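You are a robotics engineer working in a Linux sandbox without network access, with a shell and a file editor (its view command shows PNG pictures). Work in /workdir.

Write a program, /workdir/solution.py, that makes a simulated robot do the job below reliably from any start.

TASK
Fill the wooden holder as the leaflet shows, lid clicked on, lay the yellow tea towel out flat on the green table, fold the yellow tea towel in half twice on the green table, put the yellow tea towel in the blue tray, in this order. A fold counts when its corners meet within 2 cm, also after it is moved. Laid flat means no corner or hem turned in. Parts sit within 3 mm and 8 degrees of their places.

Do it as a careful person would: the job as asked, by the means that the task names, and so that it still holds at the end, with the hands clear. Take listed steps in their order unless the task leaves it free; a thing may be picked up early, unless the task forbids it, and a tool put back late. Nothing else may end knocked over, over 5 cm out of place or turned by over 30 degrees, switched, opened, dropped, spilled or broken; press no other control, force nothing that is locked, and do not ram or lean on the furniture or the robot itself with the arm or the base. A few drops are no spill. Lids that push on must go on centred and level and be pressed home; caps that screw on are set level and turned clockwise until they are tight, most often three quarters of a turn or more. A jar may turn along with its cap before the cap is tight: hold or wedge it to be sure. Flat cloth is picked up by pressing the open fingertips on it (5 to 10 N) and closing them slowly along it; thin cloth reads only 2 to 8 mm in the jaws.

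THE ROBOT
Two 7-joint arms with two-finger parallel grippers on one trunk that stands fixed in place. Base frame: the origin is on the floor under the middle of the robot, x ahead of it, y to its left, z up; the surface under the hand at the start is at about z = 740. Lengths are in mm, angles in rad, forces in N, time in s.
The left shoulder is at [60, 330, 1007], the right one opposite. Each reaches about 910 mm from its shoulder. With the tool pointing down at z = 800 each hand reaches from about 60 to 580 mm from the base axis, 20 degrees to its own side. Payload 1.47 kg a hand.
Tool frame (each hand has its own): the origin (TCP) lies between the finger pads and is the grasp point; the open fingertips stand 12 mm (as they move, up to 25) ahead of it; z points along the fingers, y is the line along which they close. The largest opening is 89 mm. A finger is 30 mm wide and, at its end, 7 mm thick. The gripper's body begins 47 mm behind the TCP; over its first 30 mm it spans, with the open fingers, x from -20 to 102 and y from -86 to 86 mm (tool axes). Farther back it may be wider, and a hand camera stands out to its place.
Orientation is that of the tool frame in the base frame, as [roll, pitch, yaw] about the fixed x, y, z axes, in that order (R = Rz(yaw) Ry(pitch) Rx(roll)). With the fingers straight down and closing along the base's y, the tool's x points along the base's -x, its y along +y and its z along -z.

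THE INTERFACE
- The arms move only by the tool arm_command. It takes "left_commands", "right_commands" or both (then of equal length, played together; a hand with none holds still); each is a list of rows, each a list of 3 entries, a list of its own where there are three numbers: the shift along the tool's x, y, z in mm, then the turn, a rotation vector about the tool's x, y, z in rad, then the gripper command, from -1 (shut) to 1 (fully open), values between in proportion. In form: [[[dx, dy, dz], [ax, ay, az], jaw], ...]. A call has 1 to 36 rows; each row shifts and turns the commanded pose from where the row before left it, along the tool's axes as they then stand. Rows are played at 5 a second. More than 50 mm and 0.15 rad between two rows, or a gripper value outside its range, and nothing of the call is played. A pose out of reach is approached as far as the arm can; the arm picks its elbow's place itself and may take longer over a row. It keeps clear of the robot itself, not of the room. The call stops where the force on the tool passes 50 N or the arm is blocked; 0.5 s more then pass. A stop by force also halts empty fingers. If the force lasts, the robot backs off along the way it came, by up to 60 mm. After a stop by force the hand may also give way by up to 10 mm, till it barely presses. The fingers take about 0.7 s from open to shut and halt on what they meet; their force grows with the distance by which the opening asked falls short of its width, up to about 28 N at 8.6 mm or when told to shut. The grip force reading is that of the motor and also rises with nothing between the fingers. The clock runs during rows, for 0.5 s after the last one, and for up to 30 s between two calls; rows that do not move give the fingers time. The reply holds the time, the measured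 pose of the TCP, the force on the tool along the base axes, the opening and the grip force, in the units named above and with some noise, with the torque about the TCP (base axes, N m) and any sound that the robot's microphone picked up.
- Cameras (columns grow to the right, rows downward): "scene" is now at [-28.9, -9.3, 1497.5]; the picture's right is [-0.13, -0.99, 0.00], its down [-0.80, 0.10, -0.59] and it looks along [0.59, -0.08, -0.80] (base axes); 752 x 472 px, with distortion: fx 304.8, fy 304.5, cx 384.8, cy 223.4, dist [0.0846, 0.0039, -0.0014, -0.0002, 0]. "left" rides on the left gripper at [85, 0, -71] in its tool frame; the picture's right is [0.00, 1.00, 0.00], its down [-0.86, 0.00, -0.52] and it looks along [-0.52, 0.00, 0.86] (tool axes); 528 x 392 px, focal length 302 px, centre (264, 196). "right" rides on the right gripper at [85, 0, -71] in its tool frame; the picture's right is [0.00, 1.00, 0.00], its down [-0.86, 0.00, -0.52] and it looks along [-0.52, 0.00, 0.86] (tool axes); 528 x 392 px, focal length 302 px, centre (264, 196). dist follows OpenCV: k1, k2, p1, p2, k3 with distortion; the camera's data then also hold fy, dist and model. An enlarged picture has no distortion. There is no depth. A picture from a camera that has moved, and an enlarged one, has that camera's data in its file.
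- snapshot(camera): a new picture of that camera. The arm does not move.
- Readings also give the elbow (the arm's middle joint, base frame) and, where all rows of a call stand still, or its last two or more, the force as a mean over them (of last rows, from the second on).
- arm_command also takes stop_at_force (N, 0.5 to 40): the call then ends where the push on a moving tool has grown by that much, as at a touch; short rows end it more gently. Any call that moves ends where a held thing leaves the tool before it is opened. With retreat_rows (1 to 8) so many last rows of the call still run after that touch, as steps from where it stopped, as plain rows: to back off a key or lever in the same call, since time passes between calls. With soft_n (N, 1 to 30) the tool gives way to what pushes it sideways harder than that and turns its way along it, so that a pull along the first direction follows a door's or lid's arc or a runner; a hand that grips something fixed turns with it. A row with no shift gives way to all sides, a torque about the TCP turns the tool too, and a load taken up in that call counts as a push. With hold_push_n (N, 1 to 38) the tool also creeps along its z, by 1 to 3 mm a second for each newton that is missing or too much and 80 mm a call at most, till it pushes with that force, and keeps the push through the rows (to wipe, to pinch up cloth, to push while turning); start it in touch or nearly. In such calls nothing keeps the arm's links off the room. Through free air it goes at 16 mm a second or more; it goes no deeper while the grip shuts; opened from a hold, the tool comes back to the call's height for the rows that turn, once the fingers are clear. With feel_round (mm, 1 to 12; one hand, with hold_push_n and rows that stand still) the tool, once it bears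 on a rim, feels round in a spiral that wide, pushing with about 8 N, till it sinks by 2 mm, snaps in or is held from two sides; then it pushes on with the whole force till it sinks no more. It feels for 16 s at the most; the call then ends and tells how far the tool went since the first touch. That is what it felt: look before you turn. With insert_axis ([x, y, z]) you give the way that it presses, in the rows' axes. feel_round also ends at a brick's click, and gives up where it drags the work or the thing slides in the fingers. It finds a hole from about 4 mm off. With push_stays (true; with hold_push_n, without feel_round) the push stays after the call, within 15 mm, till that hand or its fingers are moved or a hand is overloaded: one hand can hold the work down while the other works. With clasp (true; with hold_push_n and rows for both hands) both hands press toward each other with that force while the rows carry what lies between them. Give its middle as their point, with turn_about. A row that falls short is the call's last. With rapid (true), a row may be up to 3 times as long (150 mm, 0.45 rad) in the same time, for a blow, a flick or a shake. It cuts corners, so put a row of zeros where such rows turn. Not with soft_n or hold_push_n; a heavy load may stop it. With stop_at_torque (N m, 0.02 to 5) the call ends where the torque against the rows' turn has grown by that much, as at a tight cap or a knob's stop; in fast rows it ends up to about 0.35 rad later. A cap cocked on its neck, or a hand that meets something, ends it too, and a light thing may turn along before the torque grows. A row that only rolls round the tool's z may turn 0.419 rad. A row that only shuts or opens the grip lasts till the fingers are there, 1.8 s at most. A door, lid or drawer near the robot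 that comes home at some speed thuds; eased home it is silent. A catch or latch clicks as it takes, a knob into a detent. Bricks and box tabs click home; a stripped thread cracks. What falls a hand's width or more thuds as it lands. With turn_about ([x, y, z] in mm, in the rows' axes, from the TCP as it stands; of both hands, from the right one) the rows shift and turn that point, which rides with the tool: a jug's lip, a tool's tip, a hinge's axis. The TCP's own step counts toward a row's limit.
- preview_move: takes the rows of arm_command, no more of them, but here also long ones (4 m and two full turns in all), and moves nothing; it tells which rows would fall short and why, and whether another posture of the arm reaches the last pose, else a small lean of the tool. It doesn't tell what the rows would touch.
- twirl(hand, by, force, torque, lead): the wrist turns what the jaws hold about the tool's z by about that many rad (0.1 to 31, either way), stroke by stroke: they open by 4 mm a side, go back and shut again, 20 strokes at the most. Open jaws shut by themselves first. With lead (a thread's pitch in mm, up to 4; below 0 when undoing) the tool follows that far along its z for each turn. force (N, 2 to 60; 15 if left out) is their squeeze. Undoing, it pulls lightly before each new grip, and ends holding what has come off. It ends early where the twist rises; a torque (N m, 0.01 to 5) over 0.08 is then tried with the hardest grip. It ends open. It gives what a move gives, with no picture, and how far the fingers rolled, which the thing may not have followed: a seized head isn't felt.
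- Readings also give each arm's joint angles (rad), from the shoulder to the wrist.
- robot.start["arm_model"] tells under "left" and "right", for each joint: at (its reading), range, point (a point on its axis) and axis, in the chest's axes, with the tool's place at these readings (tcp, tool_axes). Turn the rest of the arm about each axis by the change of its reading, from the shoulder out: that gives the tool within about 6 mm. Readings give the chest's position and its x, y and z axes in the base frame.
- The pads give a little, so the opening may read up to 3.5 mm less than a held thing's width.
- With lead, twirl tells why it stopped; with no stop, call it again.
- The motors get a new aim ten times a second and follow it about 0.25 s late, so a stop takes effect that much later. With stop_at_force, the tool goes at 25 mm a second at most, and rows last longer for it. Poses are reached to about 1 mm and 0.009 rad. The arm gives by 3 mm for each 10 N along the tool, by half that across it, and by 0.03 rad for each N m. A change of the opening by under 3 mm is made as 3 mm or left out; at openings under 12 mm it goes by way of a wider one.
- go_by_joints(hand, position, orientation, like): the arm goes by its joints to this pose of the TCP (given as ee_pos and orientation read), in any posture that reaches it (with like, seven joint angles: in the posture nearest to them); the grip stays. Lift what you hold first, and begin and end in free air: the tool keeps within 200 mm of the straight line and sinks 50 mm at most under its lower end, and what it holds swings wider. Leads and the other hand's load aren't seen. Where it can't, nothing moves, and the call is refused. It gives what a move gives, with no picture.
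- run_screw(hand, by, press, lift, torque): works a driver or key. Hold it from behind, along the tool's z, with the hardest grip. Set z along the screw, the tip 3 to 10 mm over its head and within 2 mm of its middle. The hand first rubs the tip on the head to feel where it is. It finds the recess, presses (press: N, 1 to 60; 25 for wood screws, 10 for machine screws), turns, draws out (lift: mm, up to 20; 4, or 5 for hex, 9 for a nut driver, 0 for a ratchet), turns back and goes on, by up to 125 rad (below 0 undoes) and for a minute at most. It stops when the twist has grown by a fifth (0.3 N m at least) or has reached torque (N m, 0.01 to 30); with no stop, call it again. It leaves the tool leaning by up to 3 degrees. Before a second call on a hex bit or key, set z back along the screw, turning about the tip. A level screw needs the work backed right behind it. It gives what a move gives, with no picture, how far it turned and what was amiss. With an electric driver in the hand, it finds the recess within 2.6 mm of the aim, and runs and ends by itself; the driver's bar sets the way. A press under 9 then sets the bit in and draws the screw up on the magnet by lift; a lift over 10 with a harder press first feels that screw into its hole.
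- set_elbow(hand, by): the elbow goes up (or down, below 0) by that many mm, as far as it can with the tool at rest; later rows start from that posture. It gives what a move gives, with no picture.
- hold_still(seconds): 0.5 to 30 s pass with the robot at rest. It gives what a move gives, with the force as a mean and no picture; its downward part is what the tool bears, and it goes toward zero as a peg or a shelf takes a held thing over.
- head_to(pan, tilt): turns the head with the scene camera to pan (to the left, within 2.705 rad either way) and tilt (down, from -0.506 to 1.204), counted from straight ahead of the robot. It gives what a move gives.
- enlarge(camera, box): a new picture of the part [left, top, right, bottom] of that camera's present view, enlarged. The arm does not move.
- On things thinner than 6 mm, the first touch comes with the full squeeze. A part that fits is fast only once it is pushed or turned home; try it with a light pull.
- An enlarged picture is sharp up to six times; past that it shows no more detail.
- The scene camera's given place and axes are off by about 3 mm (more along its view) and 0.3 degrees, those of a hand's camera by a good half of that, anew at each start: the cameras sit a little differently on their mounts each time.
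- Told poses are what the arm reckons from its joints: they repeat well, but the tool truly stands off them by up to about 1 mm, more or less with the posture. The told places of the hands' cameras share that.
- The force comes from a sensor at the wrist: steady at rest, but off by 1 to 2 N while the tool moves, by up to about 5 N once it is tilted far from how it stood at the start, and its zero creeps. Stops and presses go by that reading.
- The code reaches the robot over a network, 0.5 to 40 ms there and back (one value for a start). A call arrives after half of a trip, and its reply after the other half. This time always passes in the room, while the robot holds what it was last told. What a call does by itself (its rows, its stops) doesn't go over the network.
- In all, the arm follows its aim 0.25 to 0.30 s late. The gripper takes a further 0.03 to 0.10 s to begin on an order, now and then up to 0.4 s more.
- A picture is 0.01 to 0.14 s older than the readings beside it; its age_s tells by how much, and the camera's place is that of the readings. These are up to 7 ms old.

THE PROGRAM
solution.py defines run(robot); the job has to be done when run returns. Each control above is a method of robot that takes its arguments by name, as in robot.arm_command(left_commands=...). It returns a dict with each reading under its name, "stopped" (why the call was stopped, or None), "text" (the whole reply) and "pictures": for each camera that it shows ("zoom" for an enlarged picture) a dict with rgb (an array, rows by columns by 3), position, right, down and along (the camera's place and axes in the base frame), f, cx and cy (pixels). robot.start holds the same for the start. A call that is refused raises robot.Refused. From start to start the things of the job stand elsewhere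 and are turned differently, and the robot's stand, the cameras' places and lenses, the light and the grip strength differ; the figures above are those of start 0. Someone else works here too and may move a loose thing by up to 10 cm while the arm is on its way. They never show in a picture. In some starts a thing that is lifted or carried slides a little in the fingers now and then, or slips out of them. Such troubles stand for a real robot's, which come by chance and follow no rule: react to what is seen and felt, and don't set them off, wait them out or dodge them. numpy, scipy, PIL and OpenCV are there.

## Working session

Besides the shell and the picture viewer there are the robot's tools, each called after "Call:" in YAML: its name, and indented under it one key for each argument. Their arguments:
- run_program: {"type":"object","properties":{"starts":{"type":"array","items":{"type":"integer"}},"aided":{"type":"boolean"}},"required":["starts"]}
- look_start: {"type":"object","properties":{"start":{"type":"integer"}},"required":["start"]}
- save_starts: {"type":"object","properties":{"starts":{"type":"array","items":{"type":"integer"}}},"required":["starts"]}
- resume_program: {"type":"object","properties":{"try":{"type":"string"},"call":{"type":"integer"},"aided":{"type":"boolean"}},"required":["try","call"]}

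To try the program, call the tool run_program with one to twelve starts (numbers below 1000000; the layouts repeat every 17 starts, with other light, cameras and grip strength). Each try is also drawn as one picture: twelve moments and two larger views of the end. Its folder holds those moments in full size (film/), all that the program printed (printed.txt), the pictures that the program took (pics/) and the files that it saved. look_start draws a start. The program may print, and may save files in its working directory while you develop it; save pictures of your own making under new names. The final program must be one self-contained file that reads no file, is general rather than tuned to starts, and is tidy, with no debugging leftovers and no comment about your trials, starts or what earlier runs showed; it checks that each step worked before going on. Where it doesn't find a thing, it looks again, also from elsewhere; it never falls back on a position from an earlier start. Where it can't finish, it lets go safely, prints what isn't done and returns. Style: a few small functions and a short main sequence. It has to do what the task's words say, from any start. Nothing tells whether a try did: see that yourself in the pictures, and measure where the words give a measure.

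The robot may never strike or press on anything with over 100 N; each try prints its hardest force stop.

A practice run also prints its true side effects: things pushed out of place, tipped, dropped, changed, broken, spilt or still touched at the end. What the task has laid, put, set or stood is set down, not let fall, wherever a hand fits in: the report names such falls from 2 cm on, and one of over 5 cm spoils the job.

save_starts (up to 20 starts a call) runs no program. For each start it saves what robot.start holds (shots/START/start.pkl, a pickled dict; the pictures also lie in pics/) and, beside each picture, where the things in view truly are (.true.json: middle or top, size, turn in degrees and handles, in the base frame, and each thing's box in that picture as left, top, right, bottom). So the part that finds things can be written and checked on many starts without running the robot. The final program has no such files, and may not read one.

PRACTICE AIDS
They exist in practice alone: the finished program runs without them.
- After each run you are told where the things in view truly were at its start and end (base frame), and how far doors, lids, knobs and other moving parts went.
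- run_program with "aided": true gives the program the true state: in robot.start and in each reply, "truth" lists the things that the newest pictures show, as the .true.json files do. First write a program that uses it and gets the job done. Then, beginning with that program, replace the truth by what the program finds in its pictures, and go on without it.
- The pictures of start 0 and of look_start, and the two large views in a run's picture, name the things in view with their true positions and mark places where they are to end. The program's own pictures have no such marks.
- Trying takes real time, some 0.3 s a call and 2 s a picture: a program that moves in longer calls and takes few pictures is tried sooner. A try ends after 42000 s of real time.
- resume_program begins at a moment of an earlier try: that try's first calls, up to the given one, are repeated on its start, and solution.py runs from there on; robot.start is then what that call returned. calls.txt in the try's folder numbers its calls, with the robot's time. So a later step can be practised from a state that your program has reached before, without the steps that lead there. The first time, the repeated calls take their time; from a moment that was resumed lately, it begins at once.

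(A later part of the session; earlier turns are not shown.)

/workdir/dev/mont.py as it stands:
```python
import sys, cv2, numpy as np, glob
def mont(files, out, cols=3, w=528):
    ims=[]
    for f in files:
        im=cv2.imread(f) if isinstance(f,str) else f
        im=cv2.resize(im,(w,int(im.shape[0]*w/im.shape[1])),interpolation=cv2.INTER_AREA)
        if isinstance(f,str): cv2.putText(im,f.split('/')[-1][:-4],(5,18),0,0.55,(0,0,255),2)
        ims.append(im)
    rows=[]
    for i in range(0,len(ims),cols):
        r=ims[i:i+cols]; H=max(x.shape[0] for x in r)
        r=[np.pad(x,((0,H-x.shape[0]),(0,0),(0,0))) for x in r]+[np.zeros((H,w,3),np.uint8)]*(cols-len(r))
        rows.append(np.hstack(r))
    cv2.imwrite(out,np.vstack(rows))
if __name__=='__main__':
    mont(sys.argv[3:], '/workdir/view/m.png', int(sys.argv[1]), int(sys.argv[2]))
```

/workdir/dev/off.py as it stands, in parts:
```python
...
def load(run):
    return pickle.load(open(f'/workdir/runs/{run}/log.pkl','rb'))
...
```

```bash
cd /workdir/dev; cat holder.py dbg.py off.py
```

```text
# ---------------------------------------------------------------- filling the holder

HAND = "left"
CLEAR = TABLE + 80  # a carried part's underside passes over everything at this height


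def finger_blinds(rig):
    """Solids that hold the two fingers."""
    hand, gap = rig.pose(HAND), rig.width(HAND)
    finger = prism(box(37, 22), -finger_reach(gap) - 2, 40)
    return [placed(hand, finger + [0, side * (gap / 2 + 9), 0]) for side in (-1, 1)]


def grasp_pose(part, at, turn, pitch):
    """The hand's pose when it holds the part that stands at `at`."""
    tips = pose(at, at[2] + part.tips + 15 * np.sin(pitch) * (part.tips < 10), turn, pitch * heading(turn))
    return pose_of(placed(tips, [0, 0, finger_reach(part.width)]), frame(tips), turn)


def room_around(view, part, at, table):
    """A map of how far the table is free around a part."""
    grid = Map(at[:2] - 90, at[:2] + 90, 1.5)
    taken = grid.layer(view, ~colours(view)["green"], TABLE + 15) > 0.5
    taken &= ((grid.xy > table[0] + 15) & (grid.xy < table[1] - 15)).all(-1)
    for solid in solids_of(part):
        own = view.on_plane(view.pixels(placed(at, solid)), TABLE + 15)
        taken &= ~ndimage.binary_dilation(grid.filled(own), iterations=3)
    taken[0, 0] = True
    return grid, ndimage.distance_transform_edt(~taken) * grid.cell


class Filling:
    """Puts the parts into the holder, with the left hand."""

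    def __init__(self, rig, table):
        self.rig, self.table = rig, table
        self.filled, self.spots, self.holder = [], {}, None

    def overviews(self):
        """Views of the parts' side of the table: the head's first, then the hand's from several places."""
        rig, (low, high) = self.rig, self.table
        rig.park(HAND)
        area = np.array([[low[0], high[1]], [low[0], high[1] - 700], [low[0] + 480, high[1] - 350]])
        yield rig.close_view("scene", rig.view("scene"), at_height(area, TABLE))
        for ahead, across in [(120, 170), (330, 170), (330, 430), (120, 430), (120, 700)]:
            yield rig.look(HAND, (min(low[0] + ahead, 650), high[1] - across), 260)

    def seat(self, part):
        return pose_of(placed(self.holder, part.seat), frame(self.holder), self.holder[3])

    def is_loose(self, xy):
        inside = (abs(turned(xy - self.holder[:2], -self.holder[3])) < np.array(HOLDER[:2]) / 2).all()
        return not inside and (xy > self.table[0] - 25).all() and (xy < self.table[1] + 25).all()

    def survey(self, view):
        """Notes where the view shows the parts that are still to go in."""
        grid = Map(self.table[0] + [-25, 350], self.table[1] + [-100, 25], 1.25)
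        for part in RINGS + [STAMPS[0], POT, LID]:
            if part.kind == "stamp" or part not in self.filled:
                self.spots[self.key(part)] = [xy for xy in spot_parts(view, grid, part) if self.is_loose(xy)][:6]

    @staticmethod
    def key(part):
        return part.kind if part.kind == "stamp" else part.name

    def find_holder(self):
        """Fixes the holder's pose with the hand's camera, starting where it was seen last."""
        rig, views, guess = self.rig, self.overviews(), self.holder
        while True:
            if guess is not None:
                rig.rise(HAND, TABLE + 160)
                rig.move({HAND: upright(HAND, guess, TABLE + 210)}, rest=1)
                found = spot_holder(rig.view(HAND), Map(guess[:2] - 260, guess[:2] + 260, 4), self.filled)
                note("holder", guess, found)
                if found is not None:
                    self.holder = found
                    return
            view = next(views, None)
            if view is None:
                raise Trouble("the holder is nowhere to be seen")
            guess = spot_holder(view, Map(*self.table, 4), self.filled)
            if guess is not None and self.holder is None:
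                self.holder = guess
                self.survey(view)

    def inspect(self, xy, parts):
        """Looks at a place from above; gives (part, pose, view) if one of the parts stands there or near."""
        for _ in range(2):
            view = self.rig.look(HAND, xy, 130)
            near = [spot for spot in spot_parts(view, Map(xy - 140, xy + 140, 1.25), parts[0]) if self.is_loose(spot)]
            if not near:
                note("nothing at", xy, parts[0].name)
                return None
            last, xy = xy, min(near, key=lambda spot: np.linalg.norm(spot - xy))
            if np.linalg.norm(xy - last) < 30:
                break
        close = self.rig.close_view(HAND, view, prism(box(75, 75) + xy, TABLE, TABLE + 50))
        p, share, part = max(((*fit_loose(close, part, xy), part) for part in parts), key=lambda fit: fit[1])
        note("inspect", part.name, p[:4], share)
        return (part, pose(p, TABLE, p[3]), view) if share > (0.75 if part.kind == "stamp" else 0.55) else None

    def find(self, parts):
        views = self.overviews()
        while True:
            spots = self.spots.get(self.key(parts[0]), [])
            while spots:
                if found := self.inspect(spots.pop(0), parts):
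                    return found
            view = next(views, None)
            if view is None:
                raise Trouble(f"the {parts[0].name} is nowhere to be seen")
            self.survey(view)

    def choose_grasp(self, part, at, view):
        """The hand's pose on the part: with room for the fingers, and in reach here and over the seat."""
        grid, room = room_around(view, part, at, self.table)
        fingers = np.array([[x, side * (part.width / 2 + y)] for x in range(-16, 17, 4) for y in (5, 12, 19)
                            for side in (-1, 1)])
        choices = []
        for twist in np.arange(-2.0, 2.01, 0.1):
            turn = bearing(HAND, at) + twist
            for pitch in np.arange(0, 0.4, 0.04):
                grasp = grasp_pose(part, at, turn, pitch)
                over = carried(grasp, at, self.goal(part, at, grasp))
                if in_reach(HAND, raised(grasp, 70)) and in_reach(HAND, raised(over, 70)):
                    free = min(grid.value(room, turned(fingers, turn) + at[:2]).min(), 10)
                    choices.append((abs(twist) + abs(over[3] - bearing(HAND, over)) + 12 * pitch - free, grasp))
                    break
        if not choices:
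            raise Trouble(f"the {part.name} is out of reach")
        return min(choices, key=lambda choice: choice[0])[1]

    def goal(self, part, held, hand):
        """The pose on its seat that the held part gets to with the wrist least turned."""
        seat = self.seat(part)
        turn = held[3] + bearing(HAND, seat) - hand[3]
        if part.sides:
            turn += wrap(seat[3] - turn, 2 * np.pi / part.sides)
        return pose_of(seat[:3], frame(pose(seat, 0, turn, seat[4:])), turn)

    def holds(self, part):
        return abs(self.rig.width(HAND) - part.width + 1.5) < 4

    def pick(self, part, at, view):
        """Grips and lifts the part; gives its pose in the hand, or None."""
        rig, grasp = self.rig, self.choose_grasp(part, at, view)
        above = raised(grasp, part.height - part.tips + 12)
        rig.move({HAND: [raised(grasp, 70), above]}, gap=part.width + 18, step=30, rest=2)
        view = rig.view(HAND)
        seen, share = fit_pose(view, part_edges(view, part), at, [3, 3, 0, 0.1 * bool(part.sides), 0, 0],
                               finger_blinds(rig))
        note("pregrasp", (seen - at)[:4], share, grasp[3:])
        if share < 0.15 or np.linalg.norm(seen[:2] - at[:2]) > 5:
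            return None
        grasp[:2] += seen[:2] - at[:2]
        if rig.move({HAND: grasp}, step=5, stop_at_force=6):
            note("BUMP")
            return None
        rig.move({HAND: grasp}, gap=part.width + 4, rest=1)
        rig.move({HAND: grasp}, gap=part.width - 10, rest=2)
        grasp = rig.pose(HAND)
        if not self.holds(part):
            note("EMPTY", rig.width(HAND))
            rig.move({HAND: grasp}, gap=part.width + 18, rest=2)
            return None
        rig.move({HAND: [raised(grasp, 8), raised(grasp, CLEAR - TABLE)]}, step=20)
        across = heading(grasp[3] + np.pi / 2)
        seen[:2] -= (seen[:2] - grasp[:2]) @ across * across
        return carried(seen, grasp, rig.pose(HAND))

    def carry(self, held, to, **options):
        """Moves the held part to a pose; gives the pose that it has then."""
        hand = self.rig.pose(HAND)
        self.rig.move({HAND: carried(hand, held, to)}, **options)
        return carried(held, hand, self.rig.pose(HAND))

    def compare(self, part, held):
        """Fits the held part and the holder in one picture; gives the part's pose and whether the holder is there."""
        rig = self.rig
        view, blinds = rig.view(HAND), finger_blinds(rig)
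        close = rig.close_view(HAND, view, placed(held, prism(circle(max(part.width, 36) / 2 + 6), 0, part.height)))
        seen, share = fit_pose(close, part_edges(close, part), held, [2, 2, 2, 0.1 * bool(part.sides), 0.03, 0.03],
                               blinds)
        blinds += [placed(seen, solid * [1.15, 1.15, 1]) for solid in solids_of(part)]
        blinds += [placed(self.seat(done), solid * [1.1, 1.1, 1]) for done in self.filled for solid in solids_of(done)]
        holder, agree = fit_pose(view, holder_edges(view, self.filled), self.holder, [5, 5, 2, 0.1, 0, 0], blinds,
                                 reaches=(9, 5, 3, 1.5, 0.8))
        note("compare part", np.r_[(seen - held)[:3] @ frame(rig.pose(HAND)), np.degrees((seen - held)[3:])], round(share, 2),
             "holder", np.r_[(holder - self.holder)[:3], np.degrees((holder - self.holder)[3])], round(agree, 2))
        keep("compare", view, close=vars(close), held=held, seen=seen, holder=holder, guess=self.holder, blinds=blinds,
             part=part.name, hand=rig.pose(HAND), width=rig.width(HAND), filled=[p.name for p in self.filled])
        if agree > 0.45:
            self.holder = holder
        return seen if share > 0.3 else held, agree > 0.45

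    def align(self, part, held):
        """Brings the held part just over its seat; gives its pose, or None if it has left the fingers."""
        rig, lifts = self.rig, [CLEAR - TABLE - part.seat[2], part.depth + 6]
        for _ in range(8):
            held = self.carry(held, raised(self.goal(part, held, rig.pose(HAND)), lifts[0]), step=30, rest=2)
            if not self.holds(part):
                note("SLIPPED", rig.width(HAND))
                return None
            held, there = self.compare(part, held)
            if not there:
                hand, lifts = rig.pose(HAND), [CLEAR - TABLE - part.seat[2], part.depth + 6]
                self.find_holder()
                held = carried(held, hand, rig.pose(HAND))
                continue
            goal = self.goal(part, held, rig.pose(HAND))
            held = self.carry(held, raised(goal, held[2] - goal[2]), rest=1)
            lifts.pop(0)
            if not lifts:
                return held
        raise Trouble("the holder does not keep its place")

    def insert(self, part, held):
        """Lowers the part into its seat and lets go of it there; tells whether that worked."""
        rig = self.rig
        for _ in range(4):
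            held = self.align(part, held)
            if held is None:
                return False
            goal = self.goal(part, held, rig.pose(HAND))
            held = self.carry(held, raised(goal, -3), step=1.5, stop_at_force=5)
            note("down", (held - goal)[:3])
            if 3.5 < held[2] - goal[2] < part.depth + 4:
                hand = rig.pose(HAND)
                rig.move({HAND: hand}, rest=4, hold_push_n=9, feel_round=3,
                         insert_axis=(-tool_axes(hand)[2]).tolist())
                held = carried(held, hand, rig.pose(HAND))
                note("FELT", (held - goal)[:3], rig.state["text"].split("head pan")[-1][24:])
            if held[2] - goal[2] < 3.5 and self.holds(part):
                rig.move({HAND: rig.pose(HAND)}, gap=part.width + 10, rest=2)
                return True
            held = self.carry(held, raised(held, 30))
        raise Trouble(f"the {part.name} does not go into its seat")

    def click_lid(self):
        """Presses the lid home with the shut fingers."""
        rig = self.rig
        top = raised(self.seat(LID), LID.height)
        for _ in range(3):
            rig.rise(HAND, top[2] + 60)
            above = upright(HAND, top, top[2] + 45)
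            above[:3] += top[:3] + [0, 0, 12] - placed(above, [0, 0, -finger_reach(0)])
            rig.move({HAND: above}, gap=0, rest=2)
            rig.sounds.clear()
            rig.move({HAND: raised(above, -20)}, step=1.5, stop_at_force=5)
            note("touch", (rig.pose(HAND) - above)[:3])
            rig.move({HAND: raised(rig.pose(HAND), -18)}, step=1, stop_at_force=40)
            note("pressed", (rig.pose(HAND) - above)[:3], rig.force(HAND), rig.sounds)
            rig.rise(HAND)
            if any("snap" in sound or "click" in sound for sound in rig.sounds):
                return
        raise Trouble("the lid did not click")

    def place(self, parts):
        """Puts one of these parts into the holder."""
        for _ in range(6):
            part, at, view = self.find(parts)
            held = self.pick(part, at, view)
            if held is not None and self.insert(part, held):
                self.filled.append(part)
                return
            self.spots[self.key(part)].insert(0, at[:2])
        raise Trouble(f"the {part.name} is not in the holder")

    def fill(self):
        self.find_holder()
        for parts in [[ring] for ring in RINGS] + [STAMPS] * 4 + [[POT], [LID]]:
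            self.place([part for part in parts if part not in self.filled])
        self.click_lid()

# ---- development helpers
import pickle, time, os
np.set_printoptions(precision=2, suppress=True, linewidth=200)
TAP = None; LOG = []
class Tap:
    """Wraps the robot: keeps the truth."""
    def __init__(s, robot):
        global TAP
        TAP = s
        s._r = robot; s.start = robot.start; s.Refused = robot.Refused; s.truth = {}; s.n = 0; s.last = None; s.t0 = time.time(); s.t = 0
        s._note(robot.start)
    def _note(s, r):
        for t in r.get('truth') or []: s.truth[t['name']] = t
        s.last = r; s.t = r.get('time', s.t)
        return r
    def __getattr__(s, name):
        def f(**kw):
            r = getattr(s._r, name)(**kw); s.n += 1
            if 'sound' in r.get('text', '') or 'heard' in r.get('text', ''): note('SOUND', [l for l in r['text'].split('\n') if 'sound' in l or 'heard' in l])
            return s._note(r)
        return f
def note(*a):
    with open('notes.txt', 'a') as f:
        print(f'[{TAP.n} {TAP.t:.0f}s]', *[round(float(x), 2) if isinstance(x, (float, np.floating)) else x for x in a], file=f)
def keep(tag, v, **kw):
    with open('log.pkl', 'ab') as f:
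        pickle.dump(dict(tag=tag, n=TAP.n, **(vars(v) if v is not None else {}), **kw), f)
def show(g, tag, h):
    r = g.state
    note(f"{tag} {h[0]} {np.round(g.pose(h)[:3],1).tolist()} {np.round(g.pose(h)[3:],2).tolist()} F={r[h+'_contact_force']} w={r[h+'_grip_width']} {'STOP '+r['stopped'][:70] if r['stopped'] else ''}")
import pickle, sys, glob, os, time
sys.path.insert(0,'/workdir/dev')
from mont import mont
for _f in ('base','fit','parts','holder','cloth','towel'):
    if os.path.exists(f'/workdir/dev/{_f}.py'): exec(compile(open(f'/workdir/dev/{_f}.py').read(),_f+'.py','exec'))
def mkview(d):
    v=View.__new__(View)
    for k in ('rgb','eye','axes','focal','centre','k1'): setattr(v,k,d[k])
    return v
def load(run):
    return pickle.load(open(f'/workdir/runs/{run}/log.pkl','rb'))
def picview(path):
    import json
    d=json.load(open(path[:-4]+'.json')); d['rgb']=cv2.imread(path)[...,::-1].copy()
    return View(d)
def bgr(im): return np.ascontiguousarray(im[...,::-1])
def rectify(v,c,half,z,res,yaw=0):
    hx,hy=(half,half) if np.isscalar(half) else half
    xs=np.arange(-hx,hx,res)+res/2; ys=np.arange(-hy,hy,res)+res/2
    G=np.stack(np.meshgrid(xs,-ys),-1)
    P=at_height(turned(G,yaw)+np.array(c[:2]),z)
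    px=v.pixels(P).astype(np.float32)
    return cv2.remap(v.rgb,px[...,0],px[...,1],cv2.INTER_CUBIC)
def dots(im,px,col=(0,255,255),k=1):
    for u,v in np.reshape(px,(-1,2)):
        if abs(u)<5000 and abs(v)<5000: cv2.circle(im,(int(round(((u+.5)*k-.5)*16)),int(round(((v+.5)*k-.5)*16))),12,col,-1,cv2.LINE_AA,4)
    return im
np.set_printoptions(precision=2,suppress=True,linewidth=170)
def loadlog(run):
    out=[]
    with open(f'/workdir/runs/{run}/log.pkl','rb') as f:
        while True:
            try: out.append(pickle.load(f))
            except EOFError: return out
def note(*a): print(*[round(float(x), 2) if isinstance(x, (float, np.floating)) else x for x in a])
def keep(*a,**k): pass
```

```bash
cd /workdir/dev; cat cloth.py cloth0.py e4.py
```

```text
# ---------------------------------------------------------------- seeing the towel

TOWEL = (450.0, 320.0)


@dataclass
class Corner:
    xy: np.ndarray
    outward: float  # heading of its tip
    quality: float  # near 1 for a corner of the hems that lies flat and bare


class Cloth:
    """What a picture shows of the towel, laid onto the table's level."""

    def __init__(self, view, low, high):
        self.grid = grid = Map(low, high, 1.25)
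        colour, (red, blue) = colours(view), tints(view)

        def layer(image):
            return grid.layer(view, image, TABLE + 1)

        yellow = ndimage.binary_opening(layer(colour["yellow"]) > 0.5, iterations=2)
        self.ground = layer(colour["green"] | colour["blue"]) > 0.5
        near_yellow = ndimage.distance_transform_edt(~yellow) * grid.cell < 13
        cloth = (layer((red > -0.14) & (red < 0.5)) > 0.5) & near_yellow
        self.mask = ndimage.binary_fill_holes(largest_patch(ndimage.binary_opening(cloth, iterations=2)))
        self.area = self.mask.sum() * grid.cell ** 2
        self.green, self.blue = layer(colour["green"]) > 0.5, layer(colour["blue"]) > 0.5
        self.light = np.log(layer(view.rgb[..., 0]) + 6)
        along_x, along_y = np.gradient(ndimage.gaussian_filter(layer(blue), 1))
        self.weave = (along_x + 1j * along_y) ** 4 / (along_x ** 2 + along_y ** 2 + 1e-9)
        self.corners = self.find_corners() if self.area > 1000 else []

    def outline(self):
        """Points around the towel, a millimetre apart."""
        cells = max(cv2.findContours(np.uint8(self.mask), cv2.RETR_EXTERNAL, cv2.CHAIN_APPROX_NONE)[0], key=len)
        points = ndimage.gaussian_filter1d(self.grid.xy[cells[:, 0, 1], cells[:, 0, 0]], 1.5, axis=0, mode="wrap")
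        run = np.r_[0, np.linalg.norm(np.diff(points, axis=0), axis=1).cumsum()]
        return np.column_stack([np.interp(np.arange(run[-1]), run, column) for column in points.T])

    def find_corners(self):
        """The pointed places of the outline, the most corner-like first."""
        points = self.outline()
        back, ahead = np.roll(points, 25, axis=0) - points, np.roll(points, -25, axis=0) - points
        depth = np.linalg.norm(back + ahead, axis=1) * self.grid.value(self.mask, points + (back + ahead) / 3)
        tips = np.flatnonzero((depth > 14) & (depth == ndimage.maximum_filter1d(depth, 41, mode="wrap")))
        return sorted((self.judge(np.roll(points, -tip, axis=0)) for tip in tips), key=lambda corner: -corner.quality)

    def judge(self, points):
        """Rates the first of the outline's points: straight hems at a right angle, square to the check, no creases."""
        hems = points[6:42], points[:-42:-1][5:]
        ways = [unit(hem[18:].mean(0) - hem[:18].mean(0)) for hem in hems]
        normals = np.array([turned(way, np.pi / 2) for way in ways])
        crooked = max(np.std(hem @ normal) for hem, normal in zip(hems, normals))
        skew, outward = np.arcsin(ways[0] @ ways[1]), angle_of(-ways[0] - ways[1])
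        xy = np.linalg.lstsq(normals, [hem.mean(0) @ normal for hem, normal in zip(hems, normals)], rcond=None)[0]
        if np.linalg.norm(xy - points[0]) > 8:
            xy = points[0]
        inside = self.grid.filled(xy + np.array([[5, 5], [48, 5], [38, 38], [5, 48]]) @ ways) & self.mask
        if inside.sum() < 100:
            return Corner(points[0], outward, 0.0)
        square = -(self.weave[inside].sum() * np.exp(-4j * outward)).real / abs(self.weave[inside]).sum()
        bare = self.grid.value(self.ground, xy + np.vstack([np.outer(np.arange(0, 40, 4), a) - 6 * b
                                                            for a, b in (ways, ways[::-1])])).mean()
        faults = [crooked / 1.0, skew / 0.35, (1 - square) / 0.5, self.light[inside].std() / 0.12, (1 - bare) / 0.3]
        corner = Corner(xy, outward, 1 / (1 + np.sum(np.square(faults))))
        corner.faults = np.array(faults)
        return corner

    def frame(self):
        """The corners of the smallest rectangle around the towel."""
        return cv2.boxPoints(cv2.minAreaRect(np.float32(self.grid.xy[self.mask]))).astype(float)


# ---- cloth experiment
def tips_pose(hand, xy, z, turn, lean=None, gap=40):
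    p = upright(hand, xy, z + 25, turn) if lean is None else pose(xy, z, bearing(hand, xy) + wrap(turn - bearing(hand, xy)), lean)
    p[:3] += np.r_[xy, z] - placed(p, [0, 0, -finger_reach(gap)])
    return p

def near_turn(hand, xy, turn):
    return bearing(hand, xy) + wrap(turn - bearing(hand, xy), np.pi)

def pinch(rig, spots, gap=40, high=90, rows=6):
    rig.move({h: raised(p, high) for h, p in spots.items()}, gap=gap)
    rig.move({h: raised(p, 12) for h, p in spots.items()}, step=25, rest=1)
    rig.move({h: raised(p, -6) for h, p in spots.items()}, step=4, stop_at_force=4)
    t0 = TAP.t
    rig.play({h: [(rig.pose(h), g) for g in list(np.linspace(gap, 0, rows)) + [0]] for h in spots}, hold_push_n=7)
    for h in spots: show(rig, f'pinched {TAP.t-t0:.1f}s', h)
    rig.move({h: raised(rig.pose(h), 40) for h in spots}, step=15)
    note('widths', [rig.width(h) for h in spots])

def towel_truth(rig, tag):
    v = rig.view('scene'); t = TAP.truth['yellow tea towel']
    note(tag, t['own_corners'], t['lies_open'], t['top_z'])
    keep(tag, v, truth=t)
    return np.array(t['own_corners']), v

def hand_pic(rig, h, tag):
    v = rig.view(h); keep(tag, v, truth=TAP.truth['yellow tea towel'], hand=rig.pose(h)); return v

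def towel_mask(view, grid, z=TABLE + 3):
    c = colours(view)
    yellow = grid.layer(view, c['yellow'], z) > 0.5
    cloth = grid.layer(view, c['yellow'] | c['pale'] | c['warm'], z) > 0.5
    n = int(14 / grid.cell)
    return largest_patch(ndimage.binary_opening(cloth & ndimage.binary_dilation(yellow, iterations=n)))

def lay_tip(rig, h, tip, table):
    """Lifts the towel clear and lays its lowest part down toward the other hand."""
    s = SIDE[h]
    now = rig.pose(h)
    top = upright(h, tip, TABLE + 570)
    rig.move({h: [upright(h, now, TABLE + 330, now[3]), top]}, step=35, rest=5)
    C, v = towel_truth(rig, 'hanging')
    rig.close_view('scene', v, at_height(box(300, 300) + tip, TABLE).tolist() + [top[:3].tolist()])
    low = C[:, 2].min() - TABLE
    z = TABLE + 570 - low
    rig.move({h: [upright(h, tip, z), upright(h, tip + [0, s * 300], z - 230)]}, step=25, rest=2)

def grab_tip(rig, h, tip, table):
    s = SIDE[h]
    rig.move({h: upright(h, tip + [0, s * 60], TABLE + 200)}, gap=FULL_GAP, rest=1)
    v = hand_pic(rig, h, 'tip')
    towel_truth(rig, 'tip laid')
    grid = Map((table[0][0] + 10, tip[1] - 250), tip + [170, 250], 1.5)
    pts = grid.xy[towel_mask(v, grid)]
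    end = pts[np.argmax(pts[:, 1] * s)]
    near = pts[np.linalg.norm(pts - end, axis=1) < 50]
    d = unit(near.mean(0) - end)
    note('tip', end, d)
    pinch(rig, {h: tips_pose(h, end + 22 * d, TABLE + 2, near_turn(h, end, angle_of(d)))}, high=50)
    hand_pic(rig, h, 'tip held')

def stretch(rig, mid, z, lo, turns):
    def at(d): return {h: upright(h, mid + [0, SIDE[h] * d / 2], z, turns[h]) for h in SIDE}
    rig.move(at(lo), step=30, rest=2)
    st = rig.move(at(620), step=5, stop_at_force=4)
    d = np.linalg.norm(rig.pose('left')[:3] - rig.pose('right')[:3])
    note('stretched', st, d, rig.force('left'), rig.force('right'))
    return d

def release(rig, hands):
    rig.move({h: rig.pose(h) for h in hands}, gap=44, rest=2)
    rig.move({h: raised(rig.pose(h), 60) for h in hands})

def experiment(rig, table):
    C, v = towel_truth(rig, 'start')
    mid = np.array(TAP.truth['yellow tea towel']['centre'][:2])
    tray = TAP.truth['tray']; ty = (turned(box(*tray['size']), np.radians(tray['yaw'])) + tray['top'][:2])[:, 1].max()
    x0 = table[0][0]
    grid = Map(mid - 200, mid + 200, 2)
    pts = grid.xy[towel_mask(rig.close_view('scene', v, at_height(box(400, 400) + mid, TABLE)), grid, TABLE + 12)]
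    pts = pts[pts[:, 1] > ty + 50]
    end = pts[np.argmax((pts - mid) @ unit([-1, 1]))]; d = unit(mid - end)
    h = 'left'
    rig.move({h: upright(h, end, TABLE + 200)}, gap=FULL_GAP, rest=1); hand_pic(rig, h, 'pile')
    pinch(rig, {h: tips_pose(h, end + 30 * d, TABLE + 25, near_turn(h, end, angle_of(d)))}, high=70) if False else None
    p = tips_pose(h, end + 30 * d, TABLE + 2, near_turn(h, end, angle_of(d)))
    rig.move({h: raised(p, 80)}, gap=44)
    rig.move({h: raised(p, -6)}, step=5, stop_at_force=5)
    rig.play({h: [(rig.pose(h), g) for g in list(np.linspace(44, 0, 6)) + [0]]}, hold_push_n=7); show(rig, 'pinched', h)
    tip = np.array([x0 + 150, max(ty + 110, -60)])
    lay_tip(rig, 'left', tip, table)
    grab_tip(rig, 'right', tip, table)
    # hand over
    r = rig.pose('right'); l = rig.pose('left')
    rig.move({'right': upright('right', r, TABLE + 300, r[3]), 'left': upright('left', l[:2] + [0, -40], TABLE + 200, l[3])}, step=30)
    rig.move({'left': rig.pose('left')}, gap=60, rest=3)
    rig.move({'left': upright('left', (x0 + 100, 450), TABLE + 300)})
    tip = np.array([x0 + 130, 60])
    lay_tip(rig, 'right', tip, table)
    grab_tip(rig, 'left', tip, table)
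    mid = np.array([x0 + 200, max(ty + 240, 0)])
    turns = {h: rig.pose(h)[3] for h in SIDE}
    turns['right'] = np.pi / 2; turns['left'] = near_turn('left', rig.pose('left'), np.pi / 2) if False else turns['left']
    turns['right'] = bearing('right', mid - [0, 250])
    d = stretch(rig, mid, TABLE + 330, 400, turns)
    C, v = towel_truth(rig, 'diagonal')
    rig.close_view('scene', v, prism(box(50, 600) + mid, TABLE, TABLE + 330))
    def at(x, z): return {h: upright(h, (x, mid[1] + SIDE[h] * (d - 8) / 2), z, turns[h]) for h in SIDE}
    a, b, c = at(x0 + 270, TABLE + 300), at(x0 + 270, TABLE + 260), at(x0 + 25, TABLE + 32)
    rig.move({h: [a[h], b[h], c[h]] for h in SIDE}, step=25, rest=2)
    C, v = towel_truth(rig, 'triangle')
    release(rig, SIDE)
    for h in SIDE: rig.park(h)
    C, v = towel_truth(rig, 'released')
    keep('released zoom', rig.close_view('scene', v, at_height(box(350, 620) + [x0 + 150, mid[1]], TABLE)), truth=TAP.truth['yellow tea towel'])
    # adjacent corners by truth
    o = np.argsort(C[:, 1])
    side = [np.linalg.norm(C[i] - C[(i + 1) % 4]) for i in range(4)]
    note('sides', np.array(side))
    ia = o[0]; ib = max([(ia + 1) % 4, (ia - 1) % 4], key=lambda i: C[i, 1])
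    cen = np.array(TAP.truth['yellow tea towel']['centre'][:2])
    spots = {}
    for h, i in (('right', ia), ('left', ib)):
        dd = unit(cen - C[i, :2])
        rig.look(h, C[i, :2] + [20, 0], 200); hand_pic(rig, h, 'corner')
        pinch(rig, {h: tips_pose(h, C[i, :2] + 22 * dd, TABLE + 2, near_turn(h, C[i], angle_of(dd)))}, high=50)
    turns = {h: bearing(h, mid + [0, SIDE[h] * 200]) for h in SIDE}
    d = stretch(rig, mid, TABLE + 400, 250, turns)
    C, v = towel_truth(rig, 'edge')
    rig.close_view('scene', v, prism(box(50, 600) + mid, TABLE, TABLE + 400))
    L = TABLE + 400 - C[:, 2].min()
    a, b, c = at(x0 + L, TABLE + 400), at(x0 + L, TABLE + L), at(x0 + 25, TABLE + 32)
    rig.move({h: [a[h], b[h], c[h]] for h in SIDE}, step=25, rest=2)
    release(rig, SIDE)
    for h in SIDE: rig.park(h)
    C, v = towel_truth(rig, 'flat')
    note('sides', np.array([np.linalg.norm(C[i] - C[(i + 1) % 4]) for i in range(4)]))
    keep('flat zoom', rig.close_view('scene', v, at_height(box(450, 620) + [x0 + 200, mid[1]], TABLE)), truth=TAP.truth['yellow tea towel'])
def run(robot):
    robot = Tap(robot); rig = Rig(robot)
    rig.park('right'); rig.park('left')
    table = find_table(rig.view('scene'))
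    f = Filling(rig, table)
    try:
        f.fill()
        rig.look('left', f.holder, 170)
    except Trouble as e:
        note('TROUBLE', e); print(e); return
    rig.park('left')
    note('PART1 DONE real', time.time()-robot.t0)
    experiment(rig, table)
    note('real', time.time()-robot.t0)
```

View /workdir/start0/pics/000_scene.png

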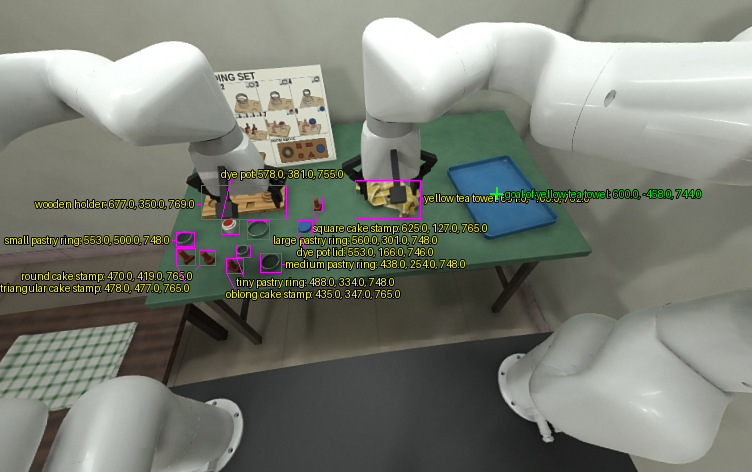

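```bash
cd /workdir; ls; ls runs shots; cat runs/008_start8/notes.txt | tail -50; python3 -c "
import json,glob
f=glob.glob('shots/0/pics/*scene*.true.json')[0]
d=json.load(open(f))
for t in (d if isinstance(d,list) else d.get('things',d)):
    if 'towel' in t['name'] or 'tray' in t['name'] or 'leaf' in t['name']: print(t)
"
```

```text
dev
pics
runs
shots
solution.py
start0
view
runs:
002_start1
003_start1
004_start14
005_start1
005_start12
005_start5
005_start8
006_start0
006_start5
006_start9
007_start0
007_start12
007_start9
008_start0
008_start1
008_start12
008_start13
008_start14
008_start3
008_start5
008_start8

shots:
0
1
10
11
12
13
14
15
16
2
3
4
5
6
7
8
9
[210 245s] compare part [0.89 1.3  1.25 0.35 0.67 0.54] 1.0 holder [-1.82  2.02  0.57 -0.65] 0.84
[214 248s] compare part [ 0.02 -0.1   0.26 -0.18  0.33  0.11] 1.0 holder [ 0.1  -0.21 -0.34  0.05] 0.79
[216 251s] down [-0.18 -0.14  6.69]
[217 257s] FELT [-1.81  0.57 -2.61] stopped in row 5 (left hand): it sank and bears again, or is held from two sides; the commanded pose is now the measured one
[225 266s] inspect square stamp [650.5  383.91 741.22   0.57] 1.0
[227 269s] pregrasp [-0.44 -0.05  0.    0.  ] 0.9 [ 0.09 -0.   -0.  ]
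[234 276s] compare part [ 0.9   1.19  1.82 -0.23 -0.32  0.42] 0.92 holder [ 0.49  1.25 -0.05 -0.08] 0.87
[238 279s] compare part [-0.21 -0.21 -0.09 -0.04 -0.14  0.07] 0.97 holder [ 0.17 -0.52  0.09  0.1 ] 0.79
[240 283s] down [ 0.57  0.26 -0.22]
[245 288s] inspect dye pot [345.23 137.66 740.14   0.  ] 0.85
[247 290s] pregrasp [-0.14  0.11  0.    0.  ] 0.82 [-0.59 -0.    0.  ]
[254 298s] compare part [ 0.75  0.86  1.25  0.   -0.9   0.43] 0.77 holder [-0.77 -0.5   0.64 -0.  ] 0.94
[258 300s] compare part [ 0.6  -0.05  0.11  0.    0.19 -0.43] 0.81 holder [ 0.29  0.07 -0.41  0.1 ] 0.92
[260 304s] down [-0.38  0.22  5.39]
[261 306s] FELT [-2.3   0.11 -1.01] stopped in row 5 (left hand): it sank and bears again, or is held from two sides; the commanded pose is now the measured one
[266 311s] inspect lid [289.71 379.03 741.12   0.  ] 0.97
[268 313s] pregrasp [-0.4  -0.59  0.    0.  ] 0.83 [ 0.21 -0.   -0.  ]
[275 321s] compare part [ 1.2   0.59  0.69  0.   -0.04  0.14] 1.0 holder [-0.17  0.01  0.29 -0.12] 0.99
[279 323s] compare part [0.29 0.22 0.27 0.   0.76 0.04] 1.0 holder [-0.02  0.06 -0.36  0.07] 0.91
[281 327s] down [0.72 0.27 0.93]
[285 333s] touch [  0.98  -0.39 -13.02]
[286 333s] SOUND ['heard: snap']
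[286 338s] pressed [  2.28  -0.89 -14.42] [-13.8   2.5  31.7] ['heard: snap']
[291 343s] PART1 DONE real 468.45
[292 343s] start [[402.0, -21.0, 741.0], [492.0, -75.0, 741.0], [636.0, 61.0, 741.0], [470.0, 130.0, 741.0]] 0.26 815.0
[298 360s] pinched l [477.3, 100.6, 767.4] [-1.29, 0.0, -0.01] F=[-1.0, 0.4, 6.6] w=0.0 
[300 362s] hanging [[402.0, -21.0, 741.0], [492.0, -75.0, 741.0], [636.0, 63.0, 741.0], [468.0, 166.0, 741.0]] 0.29 813.0
[306 374s] tip laid [[402.0, -21.0, 741.0], [492.0, -75.0, 741.0], [636.0, 63.0, 741.0], [468.0, 166.0, 741.0]] 0.29 813.0
[306 374s] tip [451.68 -81.81] [-0.  1.]
[310 383s] pinched 3.6s r [452.5, -59.2, 769.0] [1.57, 0.01, 0.01] F=[0.1, -0.2, 7.9] w=3.7 
[311 384s] widths [3.7]
[317 393s] hanging [[384.0, 83.0, 1164.0], [427.0, 46.0, 1266.0], [442.0, 56.0, 970.0], [432.0, 98.0, 956.0]] 0.1 1323.0
[322 402s] tip laid [[393.0, -168.0, 742.0], [399.0, -267.0, 815.0], [417.0, 37.0, 741.0], [449.0, 77.0, 741.0]] 0.32 860.0
[322 402s] tip [448.68  77.  ] [ 0. -1.]
[326 411s] pinched 3.3s l [451.0, 54.4, 766.6] [-1.56, 0.01, -0.0] F=[0.1, 0.4, 6.9] w=9.2 
[327 413s] widths [2.3]
[330 418s] stretched True 438.11 [ 0.  -4.5  0.3] [-0.2  4.5 -0.6]
[331 418s] diagonal [[477.0, -85.0, 888.0], [474.0, -179.0, 1022.0], [503.0, 108.0, 823.0], [459.0, 297.0, 1032.0]] 0.18 1071.0
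[334 423s] triangle [[450.0, -82.0, 742.0], [306.0, -181.0, 742.0], [539.0, 143.0, 741.0], [284.0, 299.0, 741.0]] 0.52 777.0
[341 432s] released [[452.0, -85.0, 742.0], [323.0, -198.0, 742.0], [547.0, 137.0, 741.0], [265.0, 280.0, 741.0]] 0.59 777.0
[342 432s] sides [171.49 402.99 316.19 410.12]
[349 447s] pinched 7.3s r [327.1, -175.4, 767.8] [1.45, 0.0, 0.0] F=[-0.4, 0.4, 7.3] w=7.6 
[350 448s] widths [2.8]
[357 458s] pinched 2.3s l [529.2, 124.3, 766.4] [0.55, 0.0, 0.0] F=[-1.2, -0.1, 7.0] w=2.3 
[358 460s] widths [2.3]
[360 466s] stretched True 351.31 [-0.2 -2.7  0.2] [ 0.4  3.1 -0.3]
[361 466s] edge [[500.0, -81.0, 905.0], [453.0, -113.0, 1107.0], [484.0, 244.0, 1119.0], [431.0, 263.0, 847.0]] 0.14 1142.0
[370 481s] flat [[477.0, -78.0, 743.0], [301.0, -63.0, 755.0], [249.0, 262.0, 679.0], [500.0, 264.0, 747.0]] 0.63 788.0
[370 481s] sides [177.05 337.79 260.06 342.8 ]
[371 481s] real 1099.33
{'name': 'yellow tea towel', 'centre': [661.0, -109.0, 762.0], 'corners': [[813.0, -120.0, 755.0], [674.0, 2.0, 766.0], [550.0, -137.0, 768.0], [626.0, -209.0, 753.0]], 'top_z': 818.0, 'own_corners': [[556.0, -128.0, 741.0], [653.0, -205.0, 741.0], [801.0, -85.0, 741.0], [674.0, 2.0, 766.0]], 'lies_open': 0.2, 'box': [355, 180, 420, 218]}
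{'name': 'tray', 'top': [600.0, -458.0, 744.0], 'size': [229.0, 299.0], 'yaw': -81.0}
```

```bash
cd /workdir; python3 -c "
import pickle
s=pickle.load(open('shots/0/start.pkl','rb'))
for j in s['arm_model']['left']['joints'] if 'joints' in s['arm_model']['left'] else s['arm_model']['left']: print(j)
"; cat dev/m12.py dev/m13.py; grep -h -B6 -A6 SLIPPED runs/008_start13/notes.txt | cut -c1-170 | head -30; ls runs/008_start13; cat runs/008_start13/printed.txt; tail -3 runs/008_start13/calls.txt
```

```text
at
range
point
axis
slides
tcp
tool_axes
from off import *
import json
W,L=320,int(sys.argv[1])
for s in range(17):
    t=json.load(open(glob.glob(f'/workdir/shots/{s}/pics/*scene*.true.json')[0])); t=t if isinstance(t,list) else t.get('things',t)
    d={x['name']:x for x in t}; c=np.array(d['green table']['top'][:2])
    g=Map(c-[400,650],c+[400,650],4)
    free=(abs(g.xy-c)<[340,590]).all(-1)
    H=d['wooden holder']; T=d['tray']
    free&=~g.filled(turned(box(242,102),np.radians(H['yaw']))+H['centre'][:2])
    free&=~g.filled(turned(box(235,305),np.radians(T['yaw']))+T['top'][:2])
    free&=~g.filled(box(200,340)+np.array(H['centre'][:2])+[250,30])
    room=(ndimage.distance_transform_edt(free)-ndimage.distance_transform_edt(~free))*4
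    M=Map(c-[250,300],c+[150,300],8).xy.reshape(-1,2)
    out=[]
    for a in range(-90,90,15):
        B=turned(box(W,L),np.radians(a)); P=along_sides(B,20)[0]; P=np.vstack([P,B,0.66*P[::3],0.33*P[::5]])
        cl=g.value(room,M[:,None]+P).min(1)
        C=M[:,None]+B
        far=np.minimum(np.linalg.norm(C-SHOULDER['left'],axis=-1),np.linalg.norm(C-SHOULDER['right'],axis=-1)).max(1)
        cl[far>860]=-999
        out.append(int(cl.max())); a==0 and out.append(M[cl.argmax()].tolist())
    print(s,int(c[0]-340),out)
from off import *
def draw_cloth(v,c,truth=None,res=1.25,text=''):
    g=c.grid; im=np.uint8(np.nan_to_num(sample(v.rgb,v.pixels(at_height(g.xy,741)))))[...,::-1].copy()
    pts=g.xy[c.mask]
    def px(p): return tuple(int(x) for x in ((np.array(p[:2])-g.low)/g.cell)[::-1].round())
    if len(pts)<10: return im[::-1,::-1].copy()
    for p in c.outline()[::3]: cv2.circle(im,px(p),0,(255,0,255),-1)
    for k in c.corners: cv2.line(im,px(k.xy),px(k.xy+18*heading(k.outward)),(0,0,255) if k.quality>.4 else (255,0,0),2)
    if truth is not None:
        for p in truth: cv2.circle(im,px(p),5,(0,0,0),1)
    lo=np.maximum(((pts.min(0)-50-g.low)/g.cell).astype(int),0); hi=((pts.max(0)+50-g.low)/g.cell).astype(int)
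    im=im[lo[0]:hi[0],lo[1]:hi[1]][::-1,::-1].copy()
    for k in c.corners:
        if k.quality>.1:
            u,w=px(k.xy+25*heading(k.outward)); cv2.putText(im,f'{k.quality:.2f}'[1:],(im.shape[1]-1-(u-lo[1])-12,im.shape[0]-1-(w-lo[0])+4),0,.45,(255,255,255),1)
    cv2.putText(im,text,(3,14),0,.5,(255,255,255),1)
    return im
def sheet(ims,cols,out='/workdir/view/m.png',k=1.0):
    ims=[cv2.resize(i,None,fx=k,fy=k,interpolation=cv2.INTER_AREA) for i in ims]; rows=[]
    for i in range(0,len(ims),cols):
        r=ims[i:i+cols]; H=max(x.shape[0] for x in r); rows.append(np.hstack([np.pad(x,((0,H-x.shape[0]+3),(0,3),(0,0))) for x in r]))
    W=max(r.shape[1] for r in rows); cv2.imwrite(out,np.vstack([np.pad(r,((0,0),(0,W-r.shape[1]),(0,0))) for r in rows]))
if __name__=='__main__':
    ims=[]
    for run in ('008_start8','008_start12'):
        for d in loadlog(run):
            if d['tag'] in('released zoom','flat zoom','pile','corner','tip'):
                v=mkview(d); t0=time.time(); c=Cloth(v,(280,-400),(900,450)); T=np.array(d['truth']['own_corners'])
                print(d['tag'],round(time.time()-t0,2),[(round(k.quality,2),int(np.linalg.norm(T[:,:2]-k.xy,axis=1).min()),k.faults) for k in c.corners if k.quality>.12])
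                ims.append(draw_cloth(v,c,T))
    sheet(ims,5)
[13 17s] pregrasp [ 1.28 -0.33  0.    0.  ] 0.44 [-0.19 -0.    0.  ]
[20 25s] compare part [-0.23  0.49 -1.25  0.   -0.81  0.78] 0.58 holder [-0.77  0.05 -1.65  0.09] 0.86
[24 28s] compare part [-0.41  0.55  0.22  0.    0.52 -0.79] 0.57 holder [ 0.04  0.04  0.27 -0.06] 0.88
[26 32s] down [-0.06  0.27  0.34]
[31 36s] inspect medium ring [524.43 387.45 738.5    0.  ] 0.9
[33 38s] pregrasp [1.28 0.23 0.   0.  ] 0.42 [ 0.12 -0.   -0.  ]
[38 44s] SLIPPED 38.9
[43 48s] nothing at [544.43 304.95] medium ring
[45 50s] nothing at [327.   277.25] medium ring
[58 65s] TROUBLE the medium ring is nowhere to be seen
calls.txt
film
film.png
log.pkl
notes.txt
pics
printed.txt
solution.py
the medium ring is nowhere to be seen
56 62.5 s snapshot
57 65.4 s arm_command
58 65.5 s snapshot
```

```bash
cd /workdir; python3 -c "
import pickle
s=pickle.load(open('shots/0/start.pkl','rb'))
print(s['arm_model']['left']['range'], s['arm_model']['right']['range'])
"; grep -h SLIPPED runs/008*/notes.txt; for r in 0 1 3 5 12 13 14; do echo == $r; grep -E "TROUBLE|DONE|SOUND" runs/008_start$r/notes.txt | cut -c1-120; done; sed -n 36,45p runs/008_start13/calls.txt; ls runs/008_start13/pics | tail -12; ls runs/008_start14/pics | tail -12
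```

```text
[[-3.05433, 3.05433], [-2.02458, 2.05949], [-3.05433, 3.05433], [-0.05236, 3.15905], [-3.05433, 3.05433], [-1.65806, 3.10669], [-3.05433, 3.05433]] [[-3.05433, 3.05433], [-2.02458, 2.05949], [-3.05433, 3.05433], [-0.05236, 3.15905], [-3.05433, 3.05433], [-1.65806, 3.10669], [-3.05433, 3.05433]]
[38 45s] SLIPPED 38.9
[38 44s] SLIPPED 38.9
[38 45s] SLIPPED 38.9
== 0
[56 67s] TROUBLE the medium ring is nowhere to be seen
== 1
[279 442s] TROUBLE the triangular stamp does not go into its seat
== 3
[269 271s] TROUBLE the holder does not keep its place
== 5
[57 55s] TROUBLE the holder does not keep its place
== 12
[247 313s] SOUND ['heard: snap']
[252 322s] PART1 DONE real 485.04
== 13
[58 65s] TROUBLE the medium ring is nowhere to be seen
== 14
[242 298s] SOUND ['heard: thud']
[255 314s] TROUBLE the holder is nowhere to be seen
36 41.3 s arm_command
37 42.8 s arm_command
38 44.3 s arm_command
39 45.1 s arm_command
40 46.6 s arm_command
41 46.6 s snapshot
42 47.8 s arm_command
43 47.8 s snapshot
44 49.6 s arm_command
45 49.6 s snapshot
056_zoom.json
056_zoom.png
058_left.json
058_left.png
061_left.json
061_left.png
063_left.json
063_left.png
066_left.json
066_left.png
068_left.json
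068_left.png
275_left.json
275_left.png
277_left.json
277_left.png
279_left.json
279_left.png
281_left.json
281_left.png
284_left.json
284_left.png
286_left.json
286_left.png
```

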